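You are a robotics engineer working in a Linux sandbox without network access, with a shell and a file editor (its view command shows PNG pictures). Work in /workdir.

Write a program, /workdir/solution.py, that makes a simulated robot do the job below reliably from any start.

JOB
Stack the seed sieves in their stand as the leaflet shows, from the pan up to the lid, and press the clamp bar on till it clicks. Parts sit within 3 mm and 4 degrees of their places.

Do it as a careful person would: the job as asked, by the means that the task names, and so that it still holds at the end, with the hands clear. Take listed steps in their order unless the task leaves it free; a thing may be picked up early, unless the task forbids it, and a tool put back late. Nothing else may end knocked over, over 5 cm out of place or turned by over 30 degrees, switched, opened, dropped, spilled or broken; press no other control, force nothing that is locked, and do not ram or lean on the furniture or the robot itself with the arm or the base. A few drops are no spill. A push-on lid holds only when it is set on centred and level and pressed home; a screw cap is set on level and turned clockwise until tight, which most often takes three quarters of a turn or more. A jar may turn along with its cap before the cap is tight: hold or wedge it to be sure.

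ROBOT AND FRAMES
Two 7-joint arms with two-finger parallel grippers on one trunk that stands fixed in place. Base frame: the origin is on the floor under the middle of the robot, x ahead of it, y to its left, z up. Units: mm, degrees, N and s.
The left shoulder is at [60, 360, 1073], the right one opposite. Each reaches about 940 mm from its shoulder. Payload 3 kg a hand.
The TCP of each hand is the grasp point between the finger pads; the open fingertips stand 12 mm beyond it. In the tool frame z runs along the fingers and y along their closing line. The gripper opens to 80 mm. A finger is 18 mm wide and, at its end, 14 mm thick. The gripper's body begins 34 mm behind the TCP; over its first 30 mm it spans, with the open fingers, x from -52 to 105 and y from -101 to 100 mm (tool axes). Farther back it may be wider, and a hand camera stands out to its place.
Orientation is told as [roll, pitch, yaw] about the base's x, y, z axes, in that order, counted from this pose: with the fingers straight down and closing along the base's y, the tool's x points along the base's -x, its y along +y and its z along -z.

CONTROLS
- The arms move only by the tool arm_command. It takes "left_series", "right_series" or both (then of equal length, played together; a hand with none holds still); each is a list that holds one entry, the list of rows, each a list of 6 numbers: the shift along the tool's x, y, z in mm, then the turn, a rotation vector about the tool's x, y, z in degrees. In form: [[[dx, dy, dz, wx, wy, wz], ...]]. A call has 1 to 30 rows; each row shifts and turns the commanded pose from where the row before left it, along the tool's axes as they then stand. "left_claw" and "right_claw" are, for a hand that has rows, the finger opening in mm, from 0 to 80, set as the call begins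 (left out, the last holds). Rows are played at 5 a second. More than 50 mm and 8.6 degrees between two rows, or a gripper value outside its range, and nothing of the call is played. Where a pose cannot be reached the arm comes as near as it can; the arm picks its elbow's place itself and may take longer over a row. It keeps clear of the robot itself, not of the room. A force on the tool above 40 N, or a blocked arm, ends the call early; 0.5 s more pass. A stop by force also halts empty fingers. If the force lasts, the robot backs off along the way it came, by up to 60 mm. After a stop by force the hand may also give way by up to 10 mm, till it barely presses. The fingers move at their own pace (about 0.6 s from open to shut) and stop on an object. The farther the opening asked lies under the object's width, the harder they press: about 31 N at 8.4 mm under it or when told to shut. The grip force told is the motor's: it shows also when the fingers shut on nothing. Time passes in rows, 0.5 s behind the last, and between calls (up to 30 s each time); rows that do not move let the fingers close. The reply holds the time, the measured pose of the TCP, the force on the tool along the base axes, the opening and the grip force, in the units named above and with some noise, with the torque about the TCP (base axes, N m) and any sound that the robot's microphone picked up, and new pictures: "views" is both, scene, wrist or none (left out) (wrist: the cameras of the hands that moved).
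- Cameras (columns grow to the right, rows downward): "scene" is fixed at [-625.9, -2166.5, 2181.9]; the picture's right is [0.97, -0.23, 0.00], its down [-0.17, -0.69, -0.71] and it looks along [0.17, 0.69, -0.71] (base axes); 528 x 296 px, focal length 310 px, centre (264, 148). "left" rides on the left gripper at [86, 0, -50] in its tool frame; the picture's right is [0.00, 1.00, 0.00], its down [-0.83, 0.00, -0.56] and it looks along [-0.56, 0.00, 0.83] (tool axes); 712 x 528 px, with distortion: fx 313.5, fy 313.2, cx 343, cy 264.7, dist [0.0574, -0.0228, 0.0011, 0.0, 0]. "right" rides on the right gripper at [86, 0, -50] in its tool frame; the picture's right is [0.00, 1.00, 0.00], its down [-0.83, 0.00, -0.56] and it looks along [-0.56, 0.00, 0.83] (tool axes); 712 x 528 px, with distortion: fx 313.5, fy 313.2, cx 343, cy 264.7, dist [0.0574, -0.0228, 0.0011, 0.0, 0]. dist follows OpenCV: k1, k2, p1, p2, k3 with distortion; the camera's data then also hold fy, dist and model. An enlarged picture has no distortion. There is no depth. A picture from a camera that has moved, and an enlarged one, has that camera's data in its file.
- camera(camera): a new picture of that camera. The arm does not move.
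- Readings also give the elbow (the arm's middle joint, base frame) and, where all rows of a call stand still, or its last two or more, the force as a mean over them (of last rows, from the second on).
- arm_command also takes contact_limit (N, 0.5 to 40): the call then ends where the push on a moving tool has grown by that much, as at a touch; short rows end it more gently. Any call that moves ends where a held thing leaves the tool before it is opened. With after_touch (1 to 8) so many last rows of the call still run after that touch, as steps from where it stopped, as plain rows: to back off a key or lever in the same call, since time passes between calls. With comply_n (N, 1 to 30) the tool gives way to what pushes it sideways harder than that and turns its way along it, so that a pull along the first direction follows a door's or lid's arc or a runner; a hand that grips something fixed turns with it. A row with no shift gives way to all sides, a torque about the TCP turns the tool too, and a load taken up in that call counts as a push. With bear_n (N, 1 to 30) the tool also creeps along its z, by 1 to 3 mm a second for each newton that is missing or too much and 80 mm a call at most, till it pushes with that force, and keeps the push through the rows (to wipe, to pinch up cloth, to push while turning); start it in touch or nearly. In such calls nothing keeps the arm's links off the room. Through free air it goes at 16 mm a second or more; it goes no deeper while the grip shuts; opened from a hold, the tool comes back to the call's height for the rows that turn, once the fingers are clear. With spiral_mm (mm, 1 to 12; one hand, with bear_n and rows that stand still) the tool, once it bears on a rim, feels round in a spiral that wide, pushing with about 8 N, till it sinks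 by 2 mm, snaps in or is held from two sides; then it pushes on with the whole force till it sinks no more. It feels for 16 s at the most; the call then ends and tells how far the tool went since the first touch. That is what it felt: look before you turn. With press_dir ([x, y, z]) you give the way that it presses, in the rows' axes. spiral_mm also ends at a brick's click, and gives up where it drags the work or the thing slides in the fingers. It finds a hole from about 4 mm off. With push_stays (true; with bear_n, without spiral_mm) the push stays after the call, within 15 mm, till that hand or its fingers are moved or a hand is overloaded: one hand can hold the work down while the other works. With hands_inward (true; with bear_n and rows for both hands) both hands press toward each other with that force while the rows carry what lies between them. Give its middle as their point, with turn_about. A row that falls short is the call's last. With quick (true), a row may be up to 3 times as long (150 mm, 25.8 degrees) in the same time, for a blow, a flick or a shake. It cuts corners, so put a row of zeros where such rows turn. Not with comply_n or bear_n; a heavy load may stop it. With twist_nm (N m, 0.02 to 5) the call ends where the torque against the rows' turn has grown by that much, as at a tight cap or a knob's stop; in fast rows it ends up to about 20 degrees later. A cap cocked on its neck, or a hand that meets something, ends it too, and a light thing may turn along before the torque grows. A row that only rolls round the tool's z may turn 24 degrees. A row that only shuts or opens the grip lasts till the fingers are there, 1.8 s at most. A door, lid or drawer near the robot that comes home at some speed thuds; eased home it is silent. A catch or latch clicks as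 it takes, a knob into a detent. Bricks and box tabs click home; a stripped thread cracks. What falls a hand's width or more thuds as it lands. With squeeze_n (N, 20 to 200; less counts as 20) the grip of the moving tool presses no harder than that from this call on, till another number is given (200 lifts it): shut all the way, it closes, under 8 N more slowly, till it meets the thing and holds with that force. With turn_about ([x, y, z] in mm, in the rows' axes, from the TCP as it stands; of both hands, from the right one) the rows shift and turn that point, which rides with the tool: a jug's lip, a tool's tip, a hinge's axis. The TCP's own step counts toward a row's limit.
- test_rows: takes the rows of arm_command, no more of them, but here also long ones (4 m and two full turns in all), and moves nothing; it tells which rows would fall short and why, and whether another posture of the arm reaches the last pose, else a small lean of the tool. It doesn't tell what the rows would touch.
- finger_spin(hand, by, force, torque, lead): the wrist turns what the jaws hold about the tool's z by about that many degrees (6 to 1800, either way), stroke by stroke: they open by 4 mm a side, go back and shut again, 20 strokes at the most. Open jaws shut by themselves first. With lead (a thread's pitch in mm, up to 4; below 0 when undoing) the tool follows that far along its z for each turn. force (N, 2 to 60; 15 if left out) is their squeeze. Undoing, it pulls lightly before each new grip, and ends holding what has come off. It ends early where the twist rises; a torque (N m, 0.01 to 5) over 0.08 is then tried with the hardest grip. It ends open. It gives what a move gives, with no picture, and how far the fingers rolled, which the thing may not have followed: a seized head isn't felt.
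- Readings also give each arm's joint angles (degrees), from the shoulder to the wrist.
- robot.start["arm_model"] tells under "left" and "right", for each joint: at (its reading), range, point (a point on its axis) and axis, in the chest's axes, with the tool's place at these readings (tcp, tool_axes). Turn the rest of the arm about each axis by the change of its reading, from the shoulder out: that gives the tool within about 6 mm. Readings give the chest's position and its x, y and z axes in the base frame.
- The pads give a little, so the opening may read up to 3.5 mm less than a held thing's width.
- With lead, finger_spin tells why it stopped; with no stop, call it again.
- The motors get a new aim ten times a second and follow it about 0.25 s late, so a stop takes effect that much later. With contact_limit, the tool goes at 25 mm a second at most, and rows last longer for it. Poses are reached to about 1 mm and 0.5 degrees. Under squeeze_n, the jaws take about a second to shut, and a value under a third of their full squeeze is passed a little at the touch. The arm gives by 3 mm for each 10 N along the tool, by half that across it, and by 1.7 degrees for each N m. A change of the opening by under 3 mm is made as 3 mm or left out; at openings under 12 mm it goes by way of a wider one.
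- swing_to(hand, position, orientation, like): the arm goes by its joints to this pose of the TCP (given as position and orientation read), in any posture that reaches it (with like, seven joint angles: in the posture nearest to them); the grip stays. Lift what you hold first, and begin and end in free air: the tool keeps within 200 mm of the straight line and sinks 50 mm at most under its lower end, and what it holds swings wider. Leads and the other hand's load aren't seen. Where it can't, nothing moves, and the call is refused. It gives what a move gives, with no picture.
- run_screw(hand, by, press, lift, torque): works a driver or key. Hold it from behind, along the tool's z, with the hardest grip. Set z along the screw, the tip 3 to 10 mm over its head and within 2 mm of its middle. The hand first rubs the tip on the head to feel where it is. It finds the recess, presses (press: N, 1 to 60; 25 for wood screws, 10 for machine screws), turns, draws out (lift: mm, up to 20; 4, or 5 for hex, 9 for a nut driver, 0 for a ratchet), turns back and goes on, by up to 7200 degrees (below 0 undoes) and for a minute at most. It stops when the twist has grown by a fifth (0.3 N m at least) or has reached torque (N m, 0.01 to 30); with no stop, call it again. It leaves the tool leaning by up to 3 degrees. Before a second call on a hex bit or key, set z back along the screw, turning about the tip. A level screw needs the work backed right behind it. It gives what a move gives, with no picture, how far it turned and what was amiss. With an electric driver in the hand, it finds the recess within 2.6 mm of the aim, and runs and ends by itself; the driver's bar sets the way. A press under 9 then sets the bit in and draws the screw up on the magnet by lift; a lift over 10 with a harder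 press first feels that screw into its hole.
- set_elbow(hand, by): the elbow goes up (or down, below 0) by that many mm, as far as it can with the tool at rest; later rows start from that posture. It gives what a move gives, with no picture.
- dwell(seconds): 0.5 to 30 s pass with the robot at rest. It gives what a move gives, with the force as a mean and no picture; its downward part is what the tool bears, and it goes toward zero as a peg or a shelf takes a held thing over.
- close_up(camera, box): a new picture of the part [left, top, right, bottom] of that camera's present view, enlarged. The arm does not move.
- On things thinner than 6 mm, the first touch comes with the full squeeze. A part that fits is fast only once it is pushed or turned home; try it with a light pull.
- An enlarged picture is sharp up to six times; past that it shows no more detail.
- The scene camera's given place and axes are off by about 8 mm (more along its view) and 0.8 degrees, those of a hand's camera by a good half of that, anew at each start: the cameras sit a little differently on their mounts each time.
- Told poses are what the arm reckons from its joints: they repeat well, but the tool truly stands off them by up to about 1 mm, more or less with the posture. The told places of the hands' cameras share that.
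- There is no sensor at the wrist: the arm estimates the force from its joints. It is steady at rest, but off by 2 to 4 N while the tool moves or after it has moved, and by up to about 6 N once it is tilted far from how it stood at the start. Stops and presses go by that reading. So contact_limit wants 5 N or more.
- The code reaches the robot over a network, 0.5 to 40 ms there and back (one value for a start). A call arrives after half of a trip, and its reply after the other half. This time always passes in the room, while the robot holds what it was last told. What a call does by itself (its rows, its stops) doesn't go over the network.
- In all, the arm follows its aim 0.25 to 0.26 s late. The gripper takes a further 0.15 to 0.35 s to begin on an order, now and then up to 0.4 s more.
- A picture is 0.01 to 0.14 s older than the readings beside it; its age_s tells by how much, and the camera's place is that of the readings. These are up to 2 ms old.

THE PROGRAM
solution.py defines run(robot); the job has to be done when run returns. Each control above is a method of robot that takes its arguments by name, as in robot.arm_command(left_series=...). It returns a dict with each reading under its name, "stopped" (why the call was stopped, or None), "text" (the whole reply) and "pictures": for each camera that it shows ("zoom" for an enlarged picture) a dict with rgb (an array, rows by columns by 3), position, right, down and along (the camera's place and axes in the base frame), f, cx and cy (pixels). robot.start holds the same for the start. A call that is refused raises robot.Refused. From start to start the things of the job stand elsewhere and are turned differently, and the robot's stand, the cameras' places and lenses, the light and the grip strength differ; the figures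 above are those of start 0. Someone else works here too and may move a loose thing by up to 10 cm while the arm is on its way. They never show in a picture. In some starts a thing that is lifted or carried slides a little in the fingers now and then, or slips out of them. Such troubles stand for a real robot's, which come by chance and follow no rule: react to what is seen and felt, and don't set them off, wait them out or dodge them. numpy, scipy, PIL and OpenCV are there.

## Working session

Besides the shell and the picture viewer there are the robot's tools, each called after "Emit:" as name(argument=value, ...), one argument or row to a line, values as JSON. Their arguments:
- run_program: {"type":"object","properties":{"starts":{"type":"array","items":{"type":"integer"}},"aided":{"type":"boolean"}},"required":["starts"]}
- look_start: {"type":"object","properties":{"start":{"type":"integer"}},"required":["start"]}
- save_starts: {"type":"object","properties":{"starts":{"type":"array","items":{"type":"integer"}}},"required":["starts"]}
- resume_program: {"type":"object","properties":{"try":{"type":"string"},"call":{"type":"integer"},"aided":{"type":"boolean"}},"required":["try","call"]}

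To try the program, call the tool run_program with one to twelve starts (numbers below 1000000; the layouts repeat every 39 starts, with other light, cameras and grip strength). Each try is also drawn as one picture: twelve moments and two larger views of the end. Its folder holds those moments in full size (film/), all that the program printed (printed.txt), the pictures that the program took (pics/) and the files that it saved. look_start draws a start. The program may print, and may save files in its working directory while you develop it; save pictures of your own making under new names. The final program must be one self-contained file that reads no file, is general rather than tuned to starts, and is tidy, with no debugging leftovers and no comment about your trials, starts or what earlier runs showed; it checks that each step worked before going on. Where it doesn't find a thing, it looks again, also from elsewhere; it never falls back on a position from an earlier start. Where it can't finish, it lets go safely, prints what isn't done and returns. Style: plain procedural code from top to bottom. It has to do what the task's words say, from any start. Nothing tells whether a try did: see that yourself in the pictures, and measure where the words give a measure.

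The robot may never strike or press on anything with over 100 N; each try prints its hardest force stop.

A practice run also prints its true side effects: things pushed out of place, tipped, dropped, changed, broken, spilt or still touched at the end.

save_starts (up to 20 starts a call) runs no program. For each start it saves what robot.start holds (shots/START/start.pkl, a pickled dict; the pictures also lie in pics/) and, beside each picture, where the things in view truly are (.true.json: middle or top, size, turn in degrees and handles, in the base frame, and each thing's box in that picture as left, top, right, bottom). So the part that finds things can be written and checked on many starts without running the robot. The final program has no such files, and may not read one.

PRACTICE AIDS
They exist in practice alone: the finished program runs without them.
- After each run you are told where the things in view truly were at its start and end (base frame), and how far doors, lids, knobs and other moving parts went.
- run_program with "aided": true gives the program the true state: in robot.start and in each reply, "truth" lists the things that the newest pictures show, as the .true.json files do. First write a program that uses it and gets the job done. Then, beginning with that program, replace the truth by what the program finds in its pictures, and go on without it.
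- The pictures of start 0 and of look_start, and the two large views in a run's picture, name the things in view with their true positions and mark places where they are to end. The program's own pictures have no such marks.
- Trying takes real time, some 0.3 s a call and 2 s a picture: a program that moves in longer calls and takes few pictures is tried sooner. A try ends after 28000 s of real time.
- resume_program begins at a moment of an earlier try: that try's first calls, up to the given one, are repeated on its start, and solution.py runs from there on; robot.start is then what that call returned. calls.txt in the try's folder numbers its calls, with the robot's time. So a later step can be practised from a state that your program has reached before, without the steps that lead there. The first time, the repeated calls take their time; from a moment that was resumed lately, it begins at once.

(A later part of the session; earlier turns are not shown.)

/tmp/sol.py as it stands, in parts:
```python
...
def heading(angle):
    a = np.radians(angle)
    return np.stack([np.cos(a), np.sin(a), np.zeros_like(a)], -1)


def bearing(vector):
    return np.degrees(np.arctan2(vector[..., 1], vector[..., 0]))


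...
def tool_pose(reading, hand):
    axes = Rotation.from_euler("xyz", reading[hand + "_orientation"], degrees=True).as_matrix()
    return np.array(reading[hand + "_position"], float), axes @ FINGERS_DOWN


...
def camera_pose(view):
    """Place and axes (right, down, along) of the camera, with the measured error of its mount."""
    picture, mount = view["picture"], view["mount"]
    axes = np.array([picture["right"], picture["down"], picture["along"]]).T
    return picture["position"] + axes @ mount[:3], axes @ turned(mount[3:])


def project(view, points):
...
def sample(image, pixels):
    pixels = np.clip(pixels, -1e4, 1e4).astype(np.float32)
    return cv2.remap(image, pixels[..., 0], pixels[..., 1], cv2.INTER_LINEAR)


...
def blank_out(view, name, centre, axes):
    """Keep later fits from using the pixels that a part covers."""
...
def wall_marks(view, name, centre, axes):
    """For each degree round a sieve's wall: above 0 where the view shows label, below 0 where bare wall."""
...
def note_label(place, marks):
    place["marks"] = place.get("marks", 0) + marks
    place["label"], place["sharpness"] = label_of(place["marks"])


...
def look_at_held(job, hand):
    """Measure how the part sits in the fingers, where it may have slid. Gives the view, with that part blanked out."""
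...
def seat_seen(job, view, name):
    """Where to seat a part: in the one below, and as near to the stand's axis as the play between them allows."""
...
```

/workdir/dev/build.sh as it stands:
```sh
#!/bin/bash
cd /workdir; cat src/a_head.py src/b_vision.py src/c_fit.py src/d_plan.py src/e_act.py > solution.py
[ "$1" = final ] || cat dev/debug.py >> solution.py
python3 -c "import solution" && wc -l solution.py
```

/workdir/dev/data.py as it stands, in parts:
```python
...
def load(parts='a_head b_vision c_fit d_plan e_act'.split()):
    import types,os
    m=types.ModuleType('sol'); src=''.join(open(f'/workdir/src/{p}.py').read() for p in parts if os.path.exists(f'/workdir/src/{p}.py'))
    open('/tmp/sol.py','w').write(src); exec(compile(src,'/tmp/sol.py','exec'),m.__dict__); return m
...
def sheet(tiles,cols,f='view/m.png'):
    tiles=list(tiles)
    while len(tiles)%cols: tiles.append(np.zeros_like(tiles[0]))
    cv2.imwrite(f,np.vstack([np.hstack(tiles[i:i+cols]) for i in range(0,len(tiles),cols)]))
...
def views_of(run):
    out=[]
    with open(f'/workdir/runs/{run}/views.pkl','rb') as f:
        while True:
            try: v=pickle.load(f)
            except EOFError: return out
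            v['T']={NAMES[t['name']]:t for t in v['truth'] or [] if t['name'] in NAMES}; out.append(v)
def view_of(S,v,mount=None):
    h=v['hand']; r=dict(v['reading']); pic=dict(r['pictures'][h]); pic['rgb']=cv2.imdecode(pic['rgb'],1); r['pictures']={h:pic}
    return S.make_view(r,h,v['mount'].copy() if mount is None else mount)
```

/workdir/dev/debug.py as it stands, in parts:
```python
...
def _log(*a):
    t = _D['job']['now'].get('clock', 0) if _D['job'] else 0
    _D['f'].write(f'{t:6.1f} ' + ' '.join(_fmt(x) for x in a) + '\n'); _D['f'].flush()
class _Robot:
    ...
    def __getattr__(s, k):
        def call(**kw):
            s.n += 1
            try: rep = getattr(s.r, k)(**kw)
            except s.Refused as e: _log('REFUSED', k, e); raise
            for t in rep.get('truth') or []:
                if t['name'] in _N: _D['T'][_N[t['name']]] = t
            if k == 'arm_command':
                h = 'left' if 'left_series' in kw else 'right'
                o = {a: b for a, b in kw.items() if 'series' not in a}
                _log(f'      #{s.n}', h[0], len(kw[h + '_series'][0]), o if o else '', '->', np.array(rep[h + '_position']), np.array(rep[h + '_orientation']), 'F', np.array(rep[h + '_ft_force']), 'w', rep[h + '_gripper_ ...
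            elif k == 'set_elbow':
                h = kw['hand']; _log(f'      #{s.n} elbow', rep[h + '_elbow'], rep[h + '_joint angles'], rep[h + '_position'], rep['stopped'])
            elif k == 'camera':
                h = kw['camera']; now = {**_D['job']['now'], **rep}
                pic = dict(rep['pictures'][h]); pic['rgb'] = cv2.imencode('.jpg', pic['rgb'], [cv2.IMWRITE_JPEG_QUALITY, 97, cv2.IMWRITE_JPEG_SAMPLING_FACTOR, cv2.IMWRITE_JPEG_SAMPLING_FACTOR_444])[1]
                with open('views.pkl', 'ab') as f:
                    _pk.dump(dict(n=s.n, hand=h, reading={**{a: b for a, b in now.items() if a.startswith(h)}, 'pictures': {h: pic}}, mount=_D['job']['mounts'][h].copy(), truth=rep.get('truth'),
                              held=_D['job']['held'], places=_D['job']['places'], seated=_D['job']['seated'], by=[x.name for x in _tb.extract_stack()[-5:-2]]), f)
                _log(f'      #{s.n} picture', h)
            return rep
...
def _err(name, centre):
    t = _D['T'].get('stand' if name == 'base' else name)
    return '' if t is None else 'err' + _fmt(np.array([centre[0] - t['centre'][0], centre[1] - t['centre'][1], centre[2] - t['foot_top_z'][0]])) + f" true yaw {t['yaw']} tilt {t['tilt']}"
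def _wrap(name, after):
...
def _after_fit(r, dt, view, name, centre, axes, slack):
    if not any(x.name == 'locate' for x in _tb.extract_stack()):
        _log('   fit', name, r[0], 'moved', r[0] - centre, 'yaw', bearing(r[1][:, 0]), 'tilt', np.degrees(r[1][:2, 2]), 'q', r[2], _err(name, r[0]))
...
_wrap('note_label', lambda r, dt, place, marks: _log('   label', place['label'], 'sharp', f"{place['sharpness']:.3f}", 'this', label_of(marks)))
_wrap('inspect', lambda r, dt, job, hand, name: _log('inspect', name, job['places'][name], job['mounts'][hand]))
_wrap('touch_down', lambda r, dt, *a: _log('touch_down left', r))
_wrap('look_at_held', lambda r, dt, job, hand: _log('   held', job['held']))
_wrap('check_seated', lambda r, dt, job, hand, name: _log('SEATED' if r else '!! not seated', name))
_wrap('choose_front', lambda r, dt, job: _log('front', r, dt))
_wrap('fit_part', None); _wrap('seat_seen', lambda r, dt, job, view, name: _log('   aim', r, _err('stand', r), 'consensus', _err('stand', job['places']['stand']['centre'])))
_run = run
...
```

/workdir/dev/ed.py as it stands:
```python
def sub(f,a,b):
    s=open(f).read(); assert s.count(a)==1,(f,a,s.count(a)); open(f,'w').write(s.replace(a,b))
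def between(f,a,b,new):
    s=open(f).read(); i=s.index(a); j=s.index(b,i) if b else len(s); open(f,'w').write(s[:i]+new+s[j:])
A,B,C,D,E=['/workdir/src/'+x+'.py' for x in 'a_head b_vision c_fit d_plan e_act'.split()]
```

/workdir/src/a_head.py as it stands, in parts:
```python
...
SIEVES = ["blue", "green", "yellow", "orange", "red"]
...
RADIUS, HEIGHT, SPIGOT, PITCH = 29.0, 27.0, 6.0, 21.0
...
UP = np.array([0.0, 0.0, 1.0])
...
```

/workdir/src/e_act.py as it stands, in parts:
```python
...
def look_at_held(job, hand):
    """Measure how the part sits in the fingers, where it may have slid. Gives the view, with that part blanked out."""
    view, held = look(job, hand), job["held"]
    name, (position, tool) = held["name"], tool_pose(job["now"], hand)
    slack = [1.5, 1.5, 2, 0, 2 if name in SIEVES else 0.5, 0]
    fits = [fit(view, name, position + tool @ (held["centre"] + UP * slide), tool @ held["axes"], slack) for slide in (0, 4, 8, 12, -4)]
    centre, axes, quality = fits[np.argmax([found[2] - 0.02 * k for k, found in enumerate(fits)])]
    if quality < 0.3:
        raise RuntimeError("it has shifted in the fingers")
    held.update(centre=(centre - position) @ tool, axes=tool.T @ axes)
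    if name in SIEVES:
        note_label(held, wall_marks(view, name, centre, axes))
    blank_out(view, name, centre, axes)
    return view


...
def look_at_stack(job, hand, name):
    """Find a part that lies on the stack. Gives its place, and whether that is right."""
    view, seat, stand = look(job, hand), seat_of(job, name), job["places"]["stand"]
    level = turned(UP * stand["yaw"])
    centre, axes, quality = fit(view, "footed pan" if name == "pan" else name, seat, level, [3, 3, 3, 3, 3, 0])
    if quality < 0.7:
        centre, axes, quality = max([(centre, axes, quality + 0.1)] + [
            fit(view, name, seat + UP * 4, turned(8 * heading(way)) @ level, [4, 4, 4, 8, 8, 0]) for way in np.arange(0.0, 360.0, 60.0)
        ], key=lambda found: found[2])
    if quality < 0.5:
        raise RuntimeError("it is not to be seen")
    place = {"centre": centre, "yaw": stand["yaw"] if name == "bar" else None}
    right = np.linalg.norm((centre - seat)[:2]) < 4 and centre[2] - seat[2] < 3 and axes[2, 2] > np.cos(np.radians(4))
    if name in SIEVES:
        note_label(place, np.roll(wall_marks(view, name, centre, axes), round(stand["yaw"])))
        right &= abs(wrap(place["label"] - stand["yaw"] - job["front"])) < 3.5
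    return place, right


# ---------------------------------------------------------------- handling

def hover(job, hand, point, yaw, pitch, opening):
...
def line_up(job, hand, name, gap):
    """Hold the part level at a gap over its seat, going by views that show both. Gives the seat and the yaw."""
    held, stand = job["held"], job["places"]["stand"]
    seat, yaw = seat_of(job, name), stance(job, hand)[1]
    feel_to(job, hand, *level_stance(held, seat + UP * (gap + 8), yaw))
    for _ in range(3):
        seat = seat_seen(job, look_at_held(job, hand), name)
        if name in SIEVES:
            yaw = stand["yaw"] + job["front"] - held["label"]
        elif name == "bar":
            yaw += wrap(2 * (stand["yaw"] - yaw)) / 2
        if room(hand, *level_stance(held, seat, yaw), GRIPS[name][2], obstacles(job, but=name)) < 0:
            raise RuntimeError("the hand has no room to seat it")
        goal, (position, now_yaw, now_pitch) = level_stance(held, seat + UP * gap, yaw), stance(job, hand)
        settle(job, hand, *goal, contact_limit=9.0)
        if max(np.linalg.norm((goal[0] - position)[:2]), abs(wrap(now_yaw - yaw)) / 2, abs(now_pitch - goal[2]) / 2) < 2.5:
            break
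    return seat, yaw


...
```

View /workdir/view/m.png

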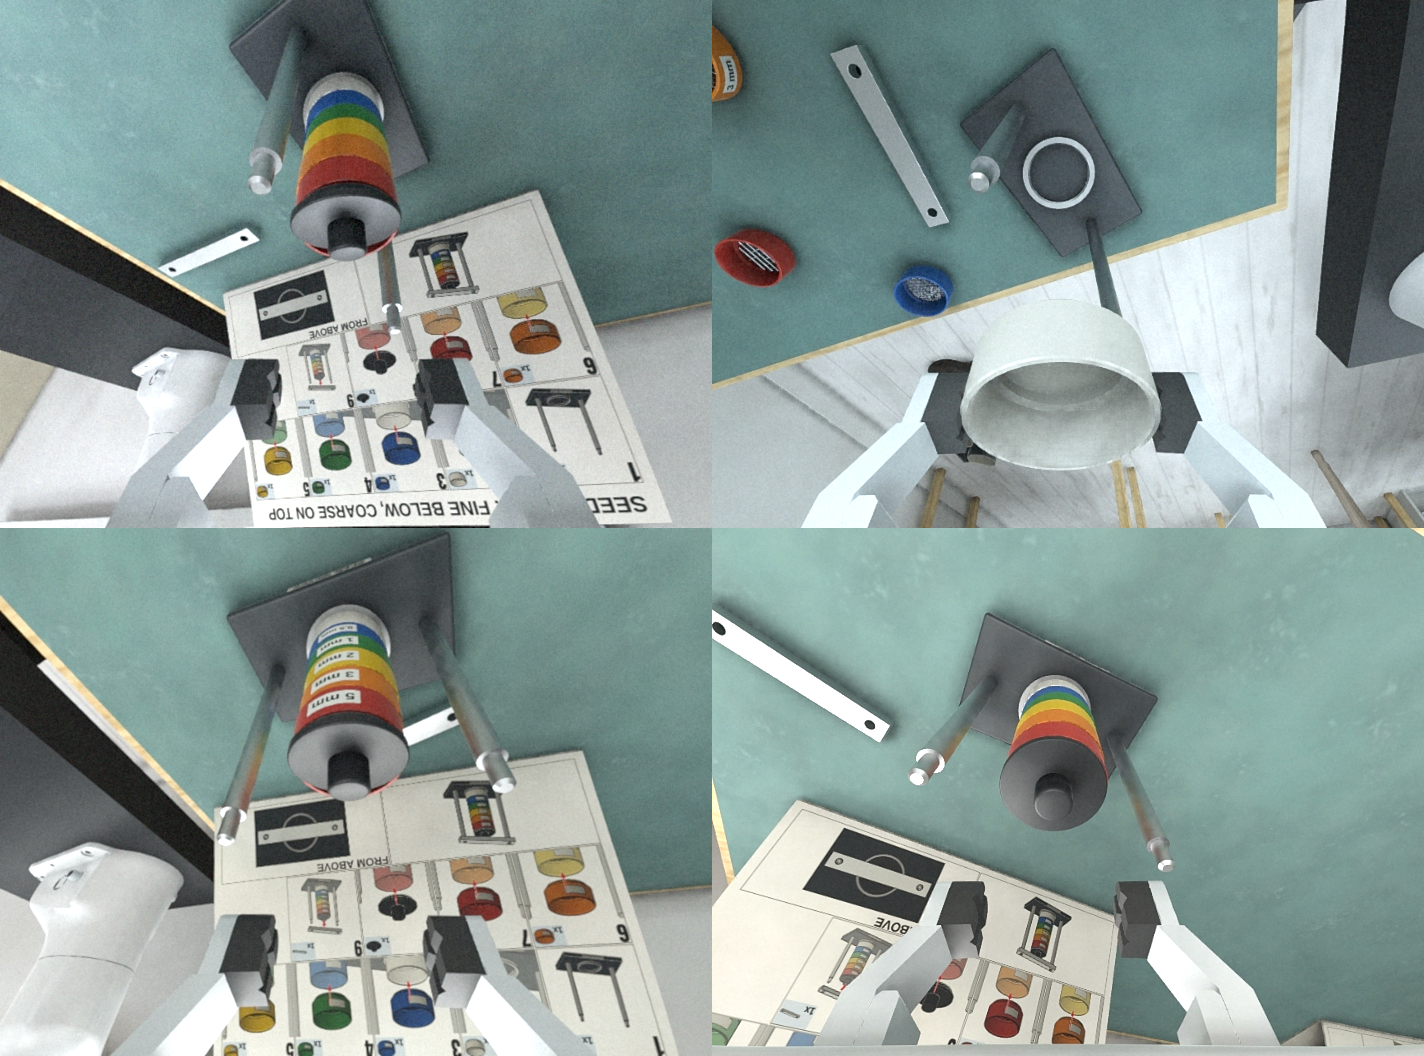

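```bash
cd /workdir && PYTHONPATH=dev python3 - <<'EOF'
from ed import *
sub(E,'''    if quality < 0.3:
        raise RuntimeError("it has shifted in the fingers")
    held.update(centre=(centre - position) @ tool, axes=tool.T @ axes)
    if name in SIEVES:
        note_label(held, wall_marks(view, name, centre, axes))
    blank_out(view, name, centre, axes)
    return view
''','''    held["seen"] = quality > 0.35
    if held["seen"]:
        held.update(centre=(centre - position) @ tool, axes=tool.T @ axes)
        if name in SIEVES:
            note_label(held, wall_marks(view, name, centre, axes))
    blank_out(view, name, position + tool @ held["centre"], tool @ held["axes"])
    return view
''')
sub(E,'''        seat = seat_seen(job, look_at_held(job, hand), name)
''','''        seat = seat_seen(job, look_at_held(job, hand), name)
        if not held["seen"]:
            raise RuntimeError("it has shifted in the fingers")
''')
sub(E,'''- job["front"])) < 3.5
''','''- job["front"])) < 3.5
    elif name == "lid":
        far_rim = heading(bearing(seat - camera_pose(view)[0]) + np.arange(-60.0, 61.0, 3.0))
        covered = seat + UP * SPIGOT + far_rim[:, None] * np.arange(RADIUS - 4, RADIUS + 1)[:, None]
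        right &= sample(view["maps"][SIEVES[-1]], project(view, covered)).max(1).mean() < 0.1
''')
s=open('dev/debug.py').read()
s=s.replace("""            elif k == 'set_elbow':
                h = kw['hand']; _log(f'      #{s.n} elbow', rep[h + '_elbow'], rep[h + '_joint angles'], rep[h + '_position'], rep['stopped'])""",
"""            elif k == 'swing_to':
                h = kw['hand']; _log(f'      #{s.n} swing', h[0], '->', np.array(rep[h + '_position']), np.array(rep[h + '_orientation']), 'J', np.round(rep[h + '_joint angles']).astype(int).tolist(), 'w', rep[h + '_gripper_width'], (rep['stopped'] or '')[:90], rep.get('heard') or '', 'elbow', np.round(rep[h + '_elbow']).astype(int).tolist())""")
s=s.replace("lambda r, dt, job, hand, name: _log('inspect'","lambda r, dt, job, hand, name, slack: _log('inspect'")
s=s.replace("""_wrap('check_seated', lambda r, dt, job, hand, name: _log('SEATED' if r else '!! not seated', name))""","""_wrap('look_at_stack', lambda r, dt, job, hand, name: _log('SEATED' if r[1] else '!! not seated', name, r[0]))""")
s=s.replace("_wrap('fit_part', None);","_wrap('next_move', None); _wrap('put_back', None);")
s=s.replace("by=[x.name for x in _tb.extract_stack()[-5:-2]]","by=[x.name for x in _tb.extract_stack()[:-2] if x.name != 'outer'][-2:]")
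s=s.replace("""    if not any(x.name == 'locate' for x in _tb.extract_stack()):""","""    if not any(x.name in ('locate', '<listcomp>') for x in _tb.extract_stack()):""")
s=s.replace("""_log('   held', job['held']))""","""_log('   held', job['held'], _err(job['held']['name'], tool_pose(job['now'], hand)[0] + tool_pose(job['now'], hand)[1] @ job['held']['centre'])))""")
open('dev/debug.py','w').write(s)
EOF
python3 --version; OMP_NUM_THREADS=1 python3 dev/t_replay.py 010 011 | grep -v '^[a-z]'; dev/build.sh
```

```text
Python 3.13.15
  seated? ('start80', 213, 'lid') False true tilt 19 est 2.9 dz [ 2.3 -0.  -1.3] err [-0.8 -3.2  7.7] q 0.63
  seated? ('start84', 63, 'blue') False true tilt 11 est 10.7 dz [ 4.1 -2.   1.1] err [ 2.4 -1.4  4.1] q 0.79
  seated? ('start89', 233, 'lid') False true tilt 15 est 10.1 dz [0.6 4.3 2.1] err [-0.5  1.3 10.1] q 0.77
1187 solution.py
```

Emit:
run_program(
  starts=[90,91],
  aided=true,
)

```text
start 90: the program ran to its end; ended at 555 s after 266 calls; force stops 0; side effects: none; picture: runs/014_start90/film.png
truly, at the start (base frame, mm): sieve stand middle [557.0, -100.0, 832.0], turned -174.0 degrees; seed pan middle [512.0, -255.0, 753.0], turned 114.0 degrees; blue sieve middle [840.0, 49.0, 753.0], turned 162.0 degrees; green sieve middle [316.0, 26.0, 753.0], turned -45.0 degrees; yellow sieve middle [784.0, -74.0, 753.0], turned -145.0 degrees; orange sieve middle [447.0, 44.0, 753.0], turned -7.0 degrees; red sieve middle [579.0, 12.0, 753.0], turned -72.0 degrees; sieve lid middle [262.0, -245.0, 753.0], turned -5.0 degrees; clamp bar middle [404.0, -133.0, 746.0], turned -90.0 degrees; leaflet middle [580.0, -439.0, 873.0], turned -178.0 degrees
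truly, at the end (base frame, mm): sieve stand middle [557.0, -100.0, 832.0], turned -174.0 degrees; seed pan middle [557.0, -100.0, 767.0], turned 119.0 degrees; blue sieve middle [557.0, -100.0, 788.0], turned -174.0 degrees; green sieve middle [558.0, -101.0, 809.0], turned -175.0 degrees; yellow sieve middle [557.0, -101.0, 830.0], turned -173.0 degrees; orange sieve middle [557.0, -101.0, 851.0], turned -173.0 degrees; red sieve middle [557.0, -101.0, 872.0], turned -175.0 degrees; sieve lid middle [557.0, -100.0, 893.0], turned -8.0 degrees; clamp bar middle [557.0, -100.0, 913.0], turned 6.0 degrees
The sieves are stacked and the bar has clicked home.

start 91: the program ran to its end; ended at 550 s after 266 calls; force stops 0; side effects: none; picture: runs/014_start91/film.png
truly, at the start (base frame, mm): sieve stand middle [694.0, -176.0, 832.0], turned -1.0 degrees; seed pan middle [296.0, -140.0, 753.0], turned 106.0 degrees; blue sieve middle [798.0, 81.0, 753.0], turned -99.0 degrees; green sieve middle [709.0, 71.0, 753.0], turned -149.0 degrees; yellow sieve middle [754.0, -33.0, 753.0], turned 156.0 degrees; orange sieve middle [556.0, -6.0, 753.0], turned -145.0 degrees; red sieve middle [871.0, -28.0, 753.0], turned -120.0 degrees; sieve lid middle [348.0, 54.0, 753.0], turned 67.0 degrees; clamp bar middle [424.0, -142.0, 746.0], turned 76.0 degrees; leaflet middle [536.0, -366.0, 873.0], turned -179.0 degrees
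truly, at the end (base frame, mm): sieve stand middle [694.0, -176.0, 832.0], turned -1.0 degrees; seed pan middle [695.0, -176.0, 767.0], turned 133.0 degrees; blue sieve middle [696.0, -176.0, 788.0], turned 179.0 degrees; green sieve middle [696.0, -176.0, 809.0], turned 179.0 degrees; yellow sieve middle [696.0, -176.0, 830.0], turned 180.0 degrees; orange sieve middle [695.0, -176.0, 851.0], turned 180.0 degrees; red sieve middle [695.0, -176.0, 872.0], turned 177.0 degrees; sieve lid middle [696.0, -176.0, 893.0], turned 67.0 degrees; clamp bar middle [694.0, -176.0, 913.0], turned -2.0 degrees
pan: it slipped out of the fingers
The sieves are stacked and the bar has clicked home.
```

```bash
cd /workdir && ls runs/014_start90; grep -n "PLAN bar" runs/014_start90/log.txt | head -2; tail -52 runs/014_start90/log.txt | grep -v "fit bar" | cut -c1-230
```

```text
calls.txt
film
film.png
log.txt
pics
printed.txt
solution.py
survey25.pkl
survey462.pkl
views.pkl
475: 409.8 PLAN bar {hand=left yaw=120.48 pitch=0.00 point=[397.5 -230.2 755.5] end=[397.3 -212.2 755.5]} 0.58
485: 427.6 PLAN bar {hand=left yaw=120.35 pitch=0.00 point=[396.5 -228.7 755.5] end=[396.4 -210.7 755.5]} 0.60
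 496.3       #241 r 5 {contact_limit=9.00} -> [763.0 -37.7 771.5] [0.0 0.0 109.9] F [0.6 -0.1 0.1] w 21.40   elbow (353 -227 1128)
 505.4       #242 r 15 {contact_limit=6.00} -> [763.7 -37.0 753.9] [0.0 -0.5 110.0] F [0.9 0.3 1.7] w 21.40 stopped in row 15 (right hand): the force on the tool changed by as much as was asked; the  elbow (356 -228 1113)
 509.1 touch_down left -0.20
 509.1       #243 r 1 {right_claw=45.00} -> [763.7 -36.9 753.9] [0.1 0.0 110.0] F [-0.9 0.2 1.4] w 44.50   elbow (356 -227 1112)
 510.0       #244 r 3  -> [763.8 -37.3 820.2] [0.1 -0.1 110.0] F [0.8 -1.0 -0.6] w 44.50   elbow (348 -231 1156)
 511.3 PLAN bar {merit=16.19 hand=right yaw=110.12 pitch=0.00 point=[750.0 0.0 754.0] put=185.76} 0.01
 511.3       #245 r 9  -> [763.2 -36.8 1039.6] [-0.1 -0.1 110.0] F [-0.9 -0.3 3.0] w 44.50   elbow (329 -240 1215)
 513.8       #246 swing r -> [715.6 -17.0 1040.1] [-0.1 0.0 110.0] J (27 38 1 68 -1 74 -82) w 44.50   elbow (291 -241 1271)
 515.1       #247 r 5  -> [750.5 -1.4 985.1] [-0.1 -0.1 110.0] F [1.1 0.5 0.5] w 44.50   elbow (325 -224 1208)
 516.6       #248 r 4 {contact_limit=9.00} -> [749.3 -0.5 819.4] [-0.1 -0.1 110.0] F [0.1 0.3 2.7] w 44.50   elbow (343 -217 1152)
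 523.8       #249 picture right
 523.8 inspect bar {centre=[750.1 0.5 740.0] yaw=110.20} [5.9 0.4 -1.2 -0.1 0.2 -0.1]
 523.8 PLAN bar {merit=16.19 hand=right yaw=110.20 pitch=0.00 point=[750.1 0.5 754.0] put=185.76} 0.01
 523.8       #250 r 1 {contact_limit=9.00} -> [749.5 0.4 779.2] [0.3 0.2 110.4] F [-0.8 -0.1 0.5] w 44.50   elbow (348 -213 1123)
 526.1       #251 r 1 {contact_limit=9.00} -> [750.6 1.3 754.1] [0.3 0.2 110.4] F [-2.4 2.2 2.6] w 44.50   elbow (350 -212 1101)
 527.6       #252 picture right
 527.6 inspect bar {centre=[749.9 0.3 740.0] yaw=110.25} [5.9 0.4 -1.2 -0.1 0.2 -0.1]
 527.6       #253 r 1 {right_claw=0.00} -> [750.7 1.0 753.7] [0.3 0.1 110.3] F [-1.7 1.7 2.6] w 21.40   elbow (350 -212 1101)
 529.5       #254 r 12  -> [748.9 0.3 1040.9] [-0.2 0.2 110.3] F [1.6 2.1 0.1] w 21.40   elbow (325 -223 1206)
 532.4       #255 swing r -> [557.1 -99.6 1039.9] [0.2 0.0 -174.2] J (23 4 5 118 -1 58 -158) w 21.40   elbow (153 -313 1382)
 535.2       #256 r 4  -> [557.5 -99.8 985.4] [-0.3 0.3 -174.2] F [-1.7 -0.2 -0.7] w 21.40   elbow (172 -305 1375)
 536.5       #257 picture right
 536.5    held {name=bar centre=[0.4 0.1 16.0] seen=True} err[1.0 -0.8 0.4] true yaw 6.0 tilt 0
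 536.5    fit base [558.6 -100.7 737.2] moved [1.0 -0.9 -2.8] yaw 6.18 tilt [0.0 0.0] q 0.91 err[1.6 -0.7 -2.8] true yaw -174.0 tilt 0
 536.5       #258 r 1 {contact_limit=9.00} -> [557.4 -100.5 951.2] [-0.2 -0.2 -174.2] F [-0.5 0.4 -0.9] w 21.40   elbow (187 -299 1368)
 538.6       #259 picture right
 538.6    held {name=bar centre=[0.1 -0.1 15.7] seen=True} err[0.5 -0.4 0.5] true yaw 6.0 tilt 0
 538.6    fit base [558.2 -100.1 737.6] moved [0.0 -0.0 -2.4] yaw 6.05 tilt [0.0 0.0] q 0.90 err[1.2 -0.1 -2.4] true yaw -174.0 tilt 0
 538.6    aim [558.2 -100.1 907.0] err[1.2 -0.1 167.0] true yaw -174.0 tilt 0 consensus err[1.2 -0.1 0.0] true yaw -174.0 tilt 0
 538.6       #260 r 1 {contact_limit=9.00} -> [558.2 -100.1 943.9] [0.3 0.3 -174.2] F [-0.1 -0.3 -0.9] w 21.40   elbow (190 -298 1366)
 539.6       #261 r 15 {contact_limit=6.00} -> [557.9 -100.4 924.4] [0.0 0.2 -174.1] F [-2.2 -0.9 1.9] w 21.40 stopped in row 15 (right hand): the force on the tool changed by as much as was asked; the  elbow (200 -294 1361)
 543.5 touch_down left -2.27
 543.5       #262 r 28 {contact_limit=32.00} -> [559.2 -99.9 919.2] [-0.1 0.6 -174.1] F [0.1 0.2 -0.8] w 21.40 stopped in row 25 (right hand): the force on the tool changed by as much as was asked; the snap elbow (202 -293 1359)
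 549.1       #263 r 1 {right_claw=45.00} -> [558.4 -99.9 919.6] [-0.1 0.1 -174.1] F [2.1 2.9 1.9] w 44.50   elbow (203 -293 1359)
 550.2       #264 r 3  -> [558.0 -100.5 985.4] [-0.1 0.1 -174.1] F [1.5 -0.8 0.0] w 44.50   elbow (173 -306 1375)
 551.4       #265 r 3  -> [557.6 -99.8 1040.2] [-0.1 0.1 -174.1] F [0.8 1.0 1.0] w 44.50   elbow (154 -314 1382)
 552.5       #266 swing r -> [539.7 -350.0 1299.6] [0.1 -0.2 89.9] J (6 -12 -5 98 -1 94 -88) w 44.50   elbow (75 -365 1399)
 555.0 END
```

View /workdir/runs/014_start90/film.png

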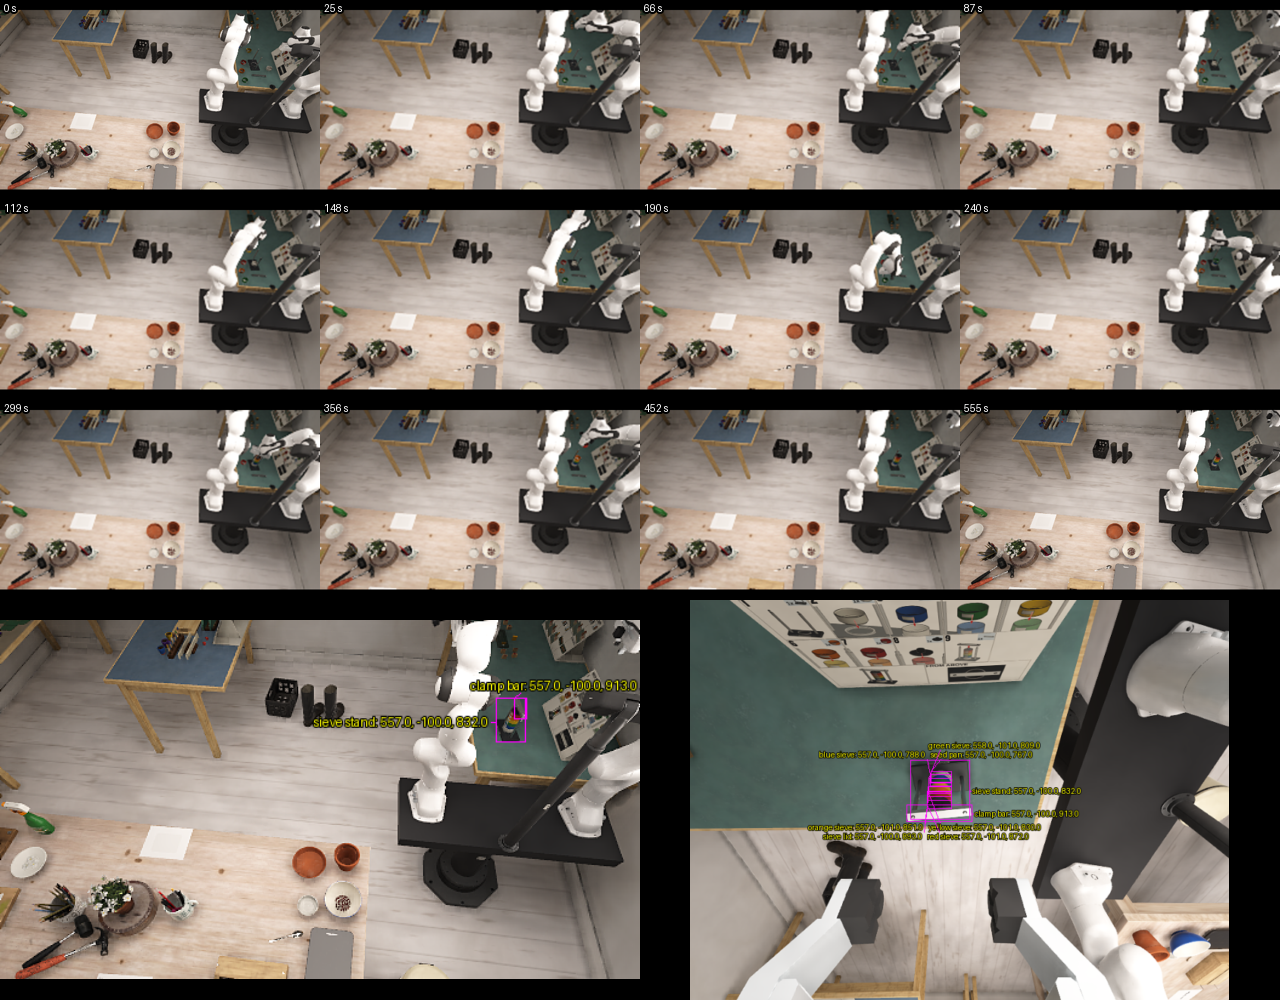

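```bash
cd /workdir && cat > /tmp/side.py <<'EOF'
import sys,os; sys.path.insert(0,'/workdir/dev')
from data import *
S=load(); tiles=[]
for run in ('014_start90','014_start91'):
    V=[v for v in views_of(run) if 'stand' in v['T']]
    for side in (90,-90):
        best=None
        for v in V:
            t=v['T']['stand']; c=np.array(t['centre'][:2]+[747.]); out=S.heading(t['yaw']+side); p=c+out*48
            pic=v['reading']['pictures'][v['hand']]; ray=pic['position']-p; sc=ray@out/(ray@ray)
            if -ray@pic['along']/np.linalg.norm(ray)>.75 and (best is None or sc>best[0]): best=(sc,v,p,out)
        _,v,p,out=best; view=view_of(S,v); al=np.cross(S.UP,out)
        x,z=np.meshgrid(np.linspace(-90,90,720),np.linspace(30,-15,180))
        im=S.sample(view['picture']['rgb'],S.project(view,p+x[...,None]*al+z[...,None]*S.UP))[...,::-1].astype('f')
        tiles.append((255*np.clip(im/np.percentile(im,99),0,1)**.7).astype('u1'))
sheet(tiles,2)
EOF
python3 /tmp/side.py; ls view | head -50
```

```text
a.png
layouts0.png
layouts1.png
m.png
m1.png
m2.png
m3.png
```

View /workdir/view/m.png

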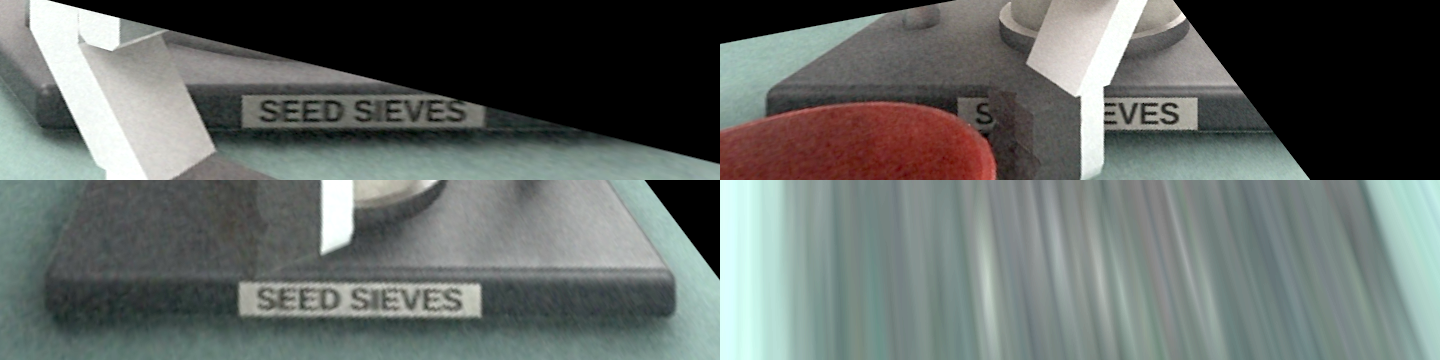

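```bash
cd /workdir && (OMP_NUM_THREADS=1 nohup nice python3 dev/t_plan.py > /tmp/plan_all.txt 2>&1 &)
```

```text
(no output)
```

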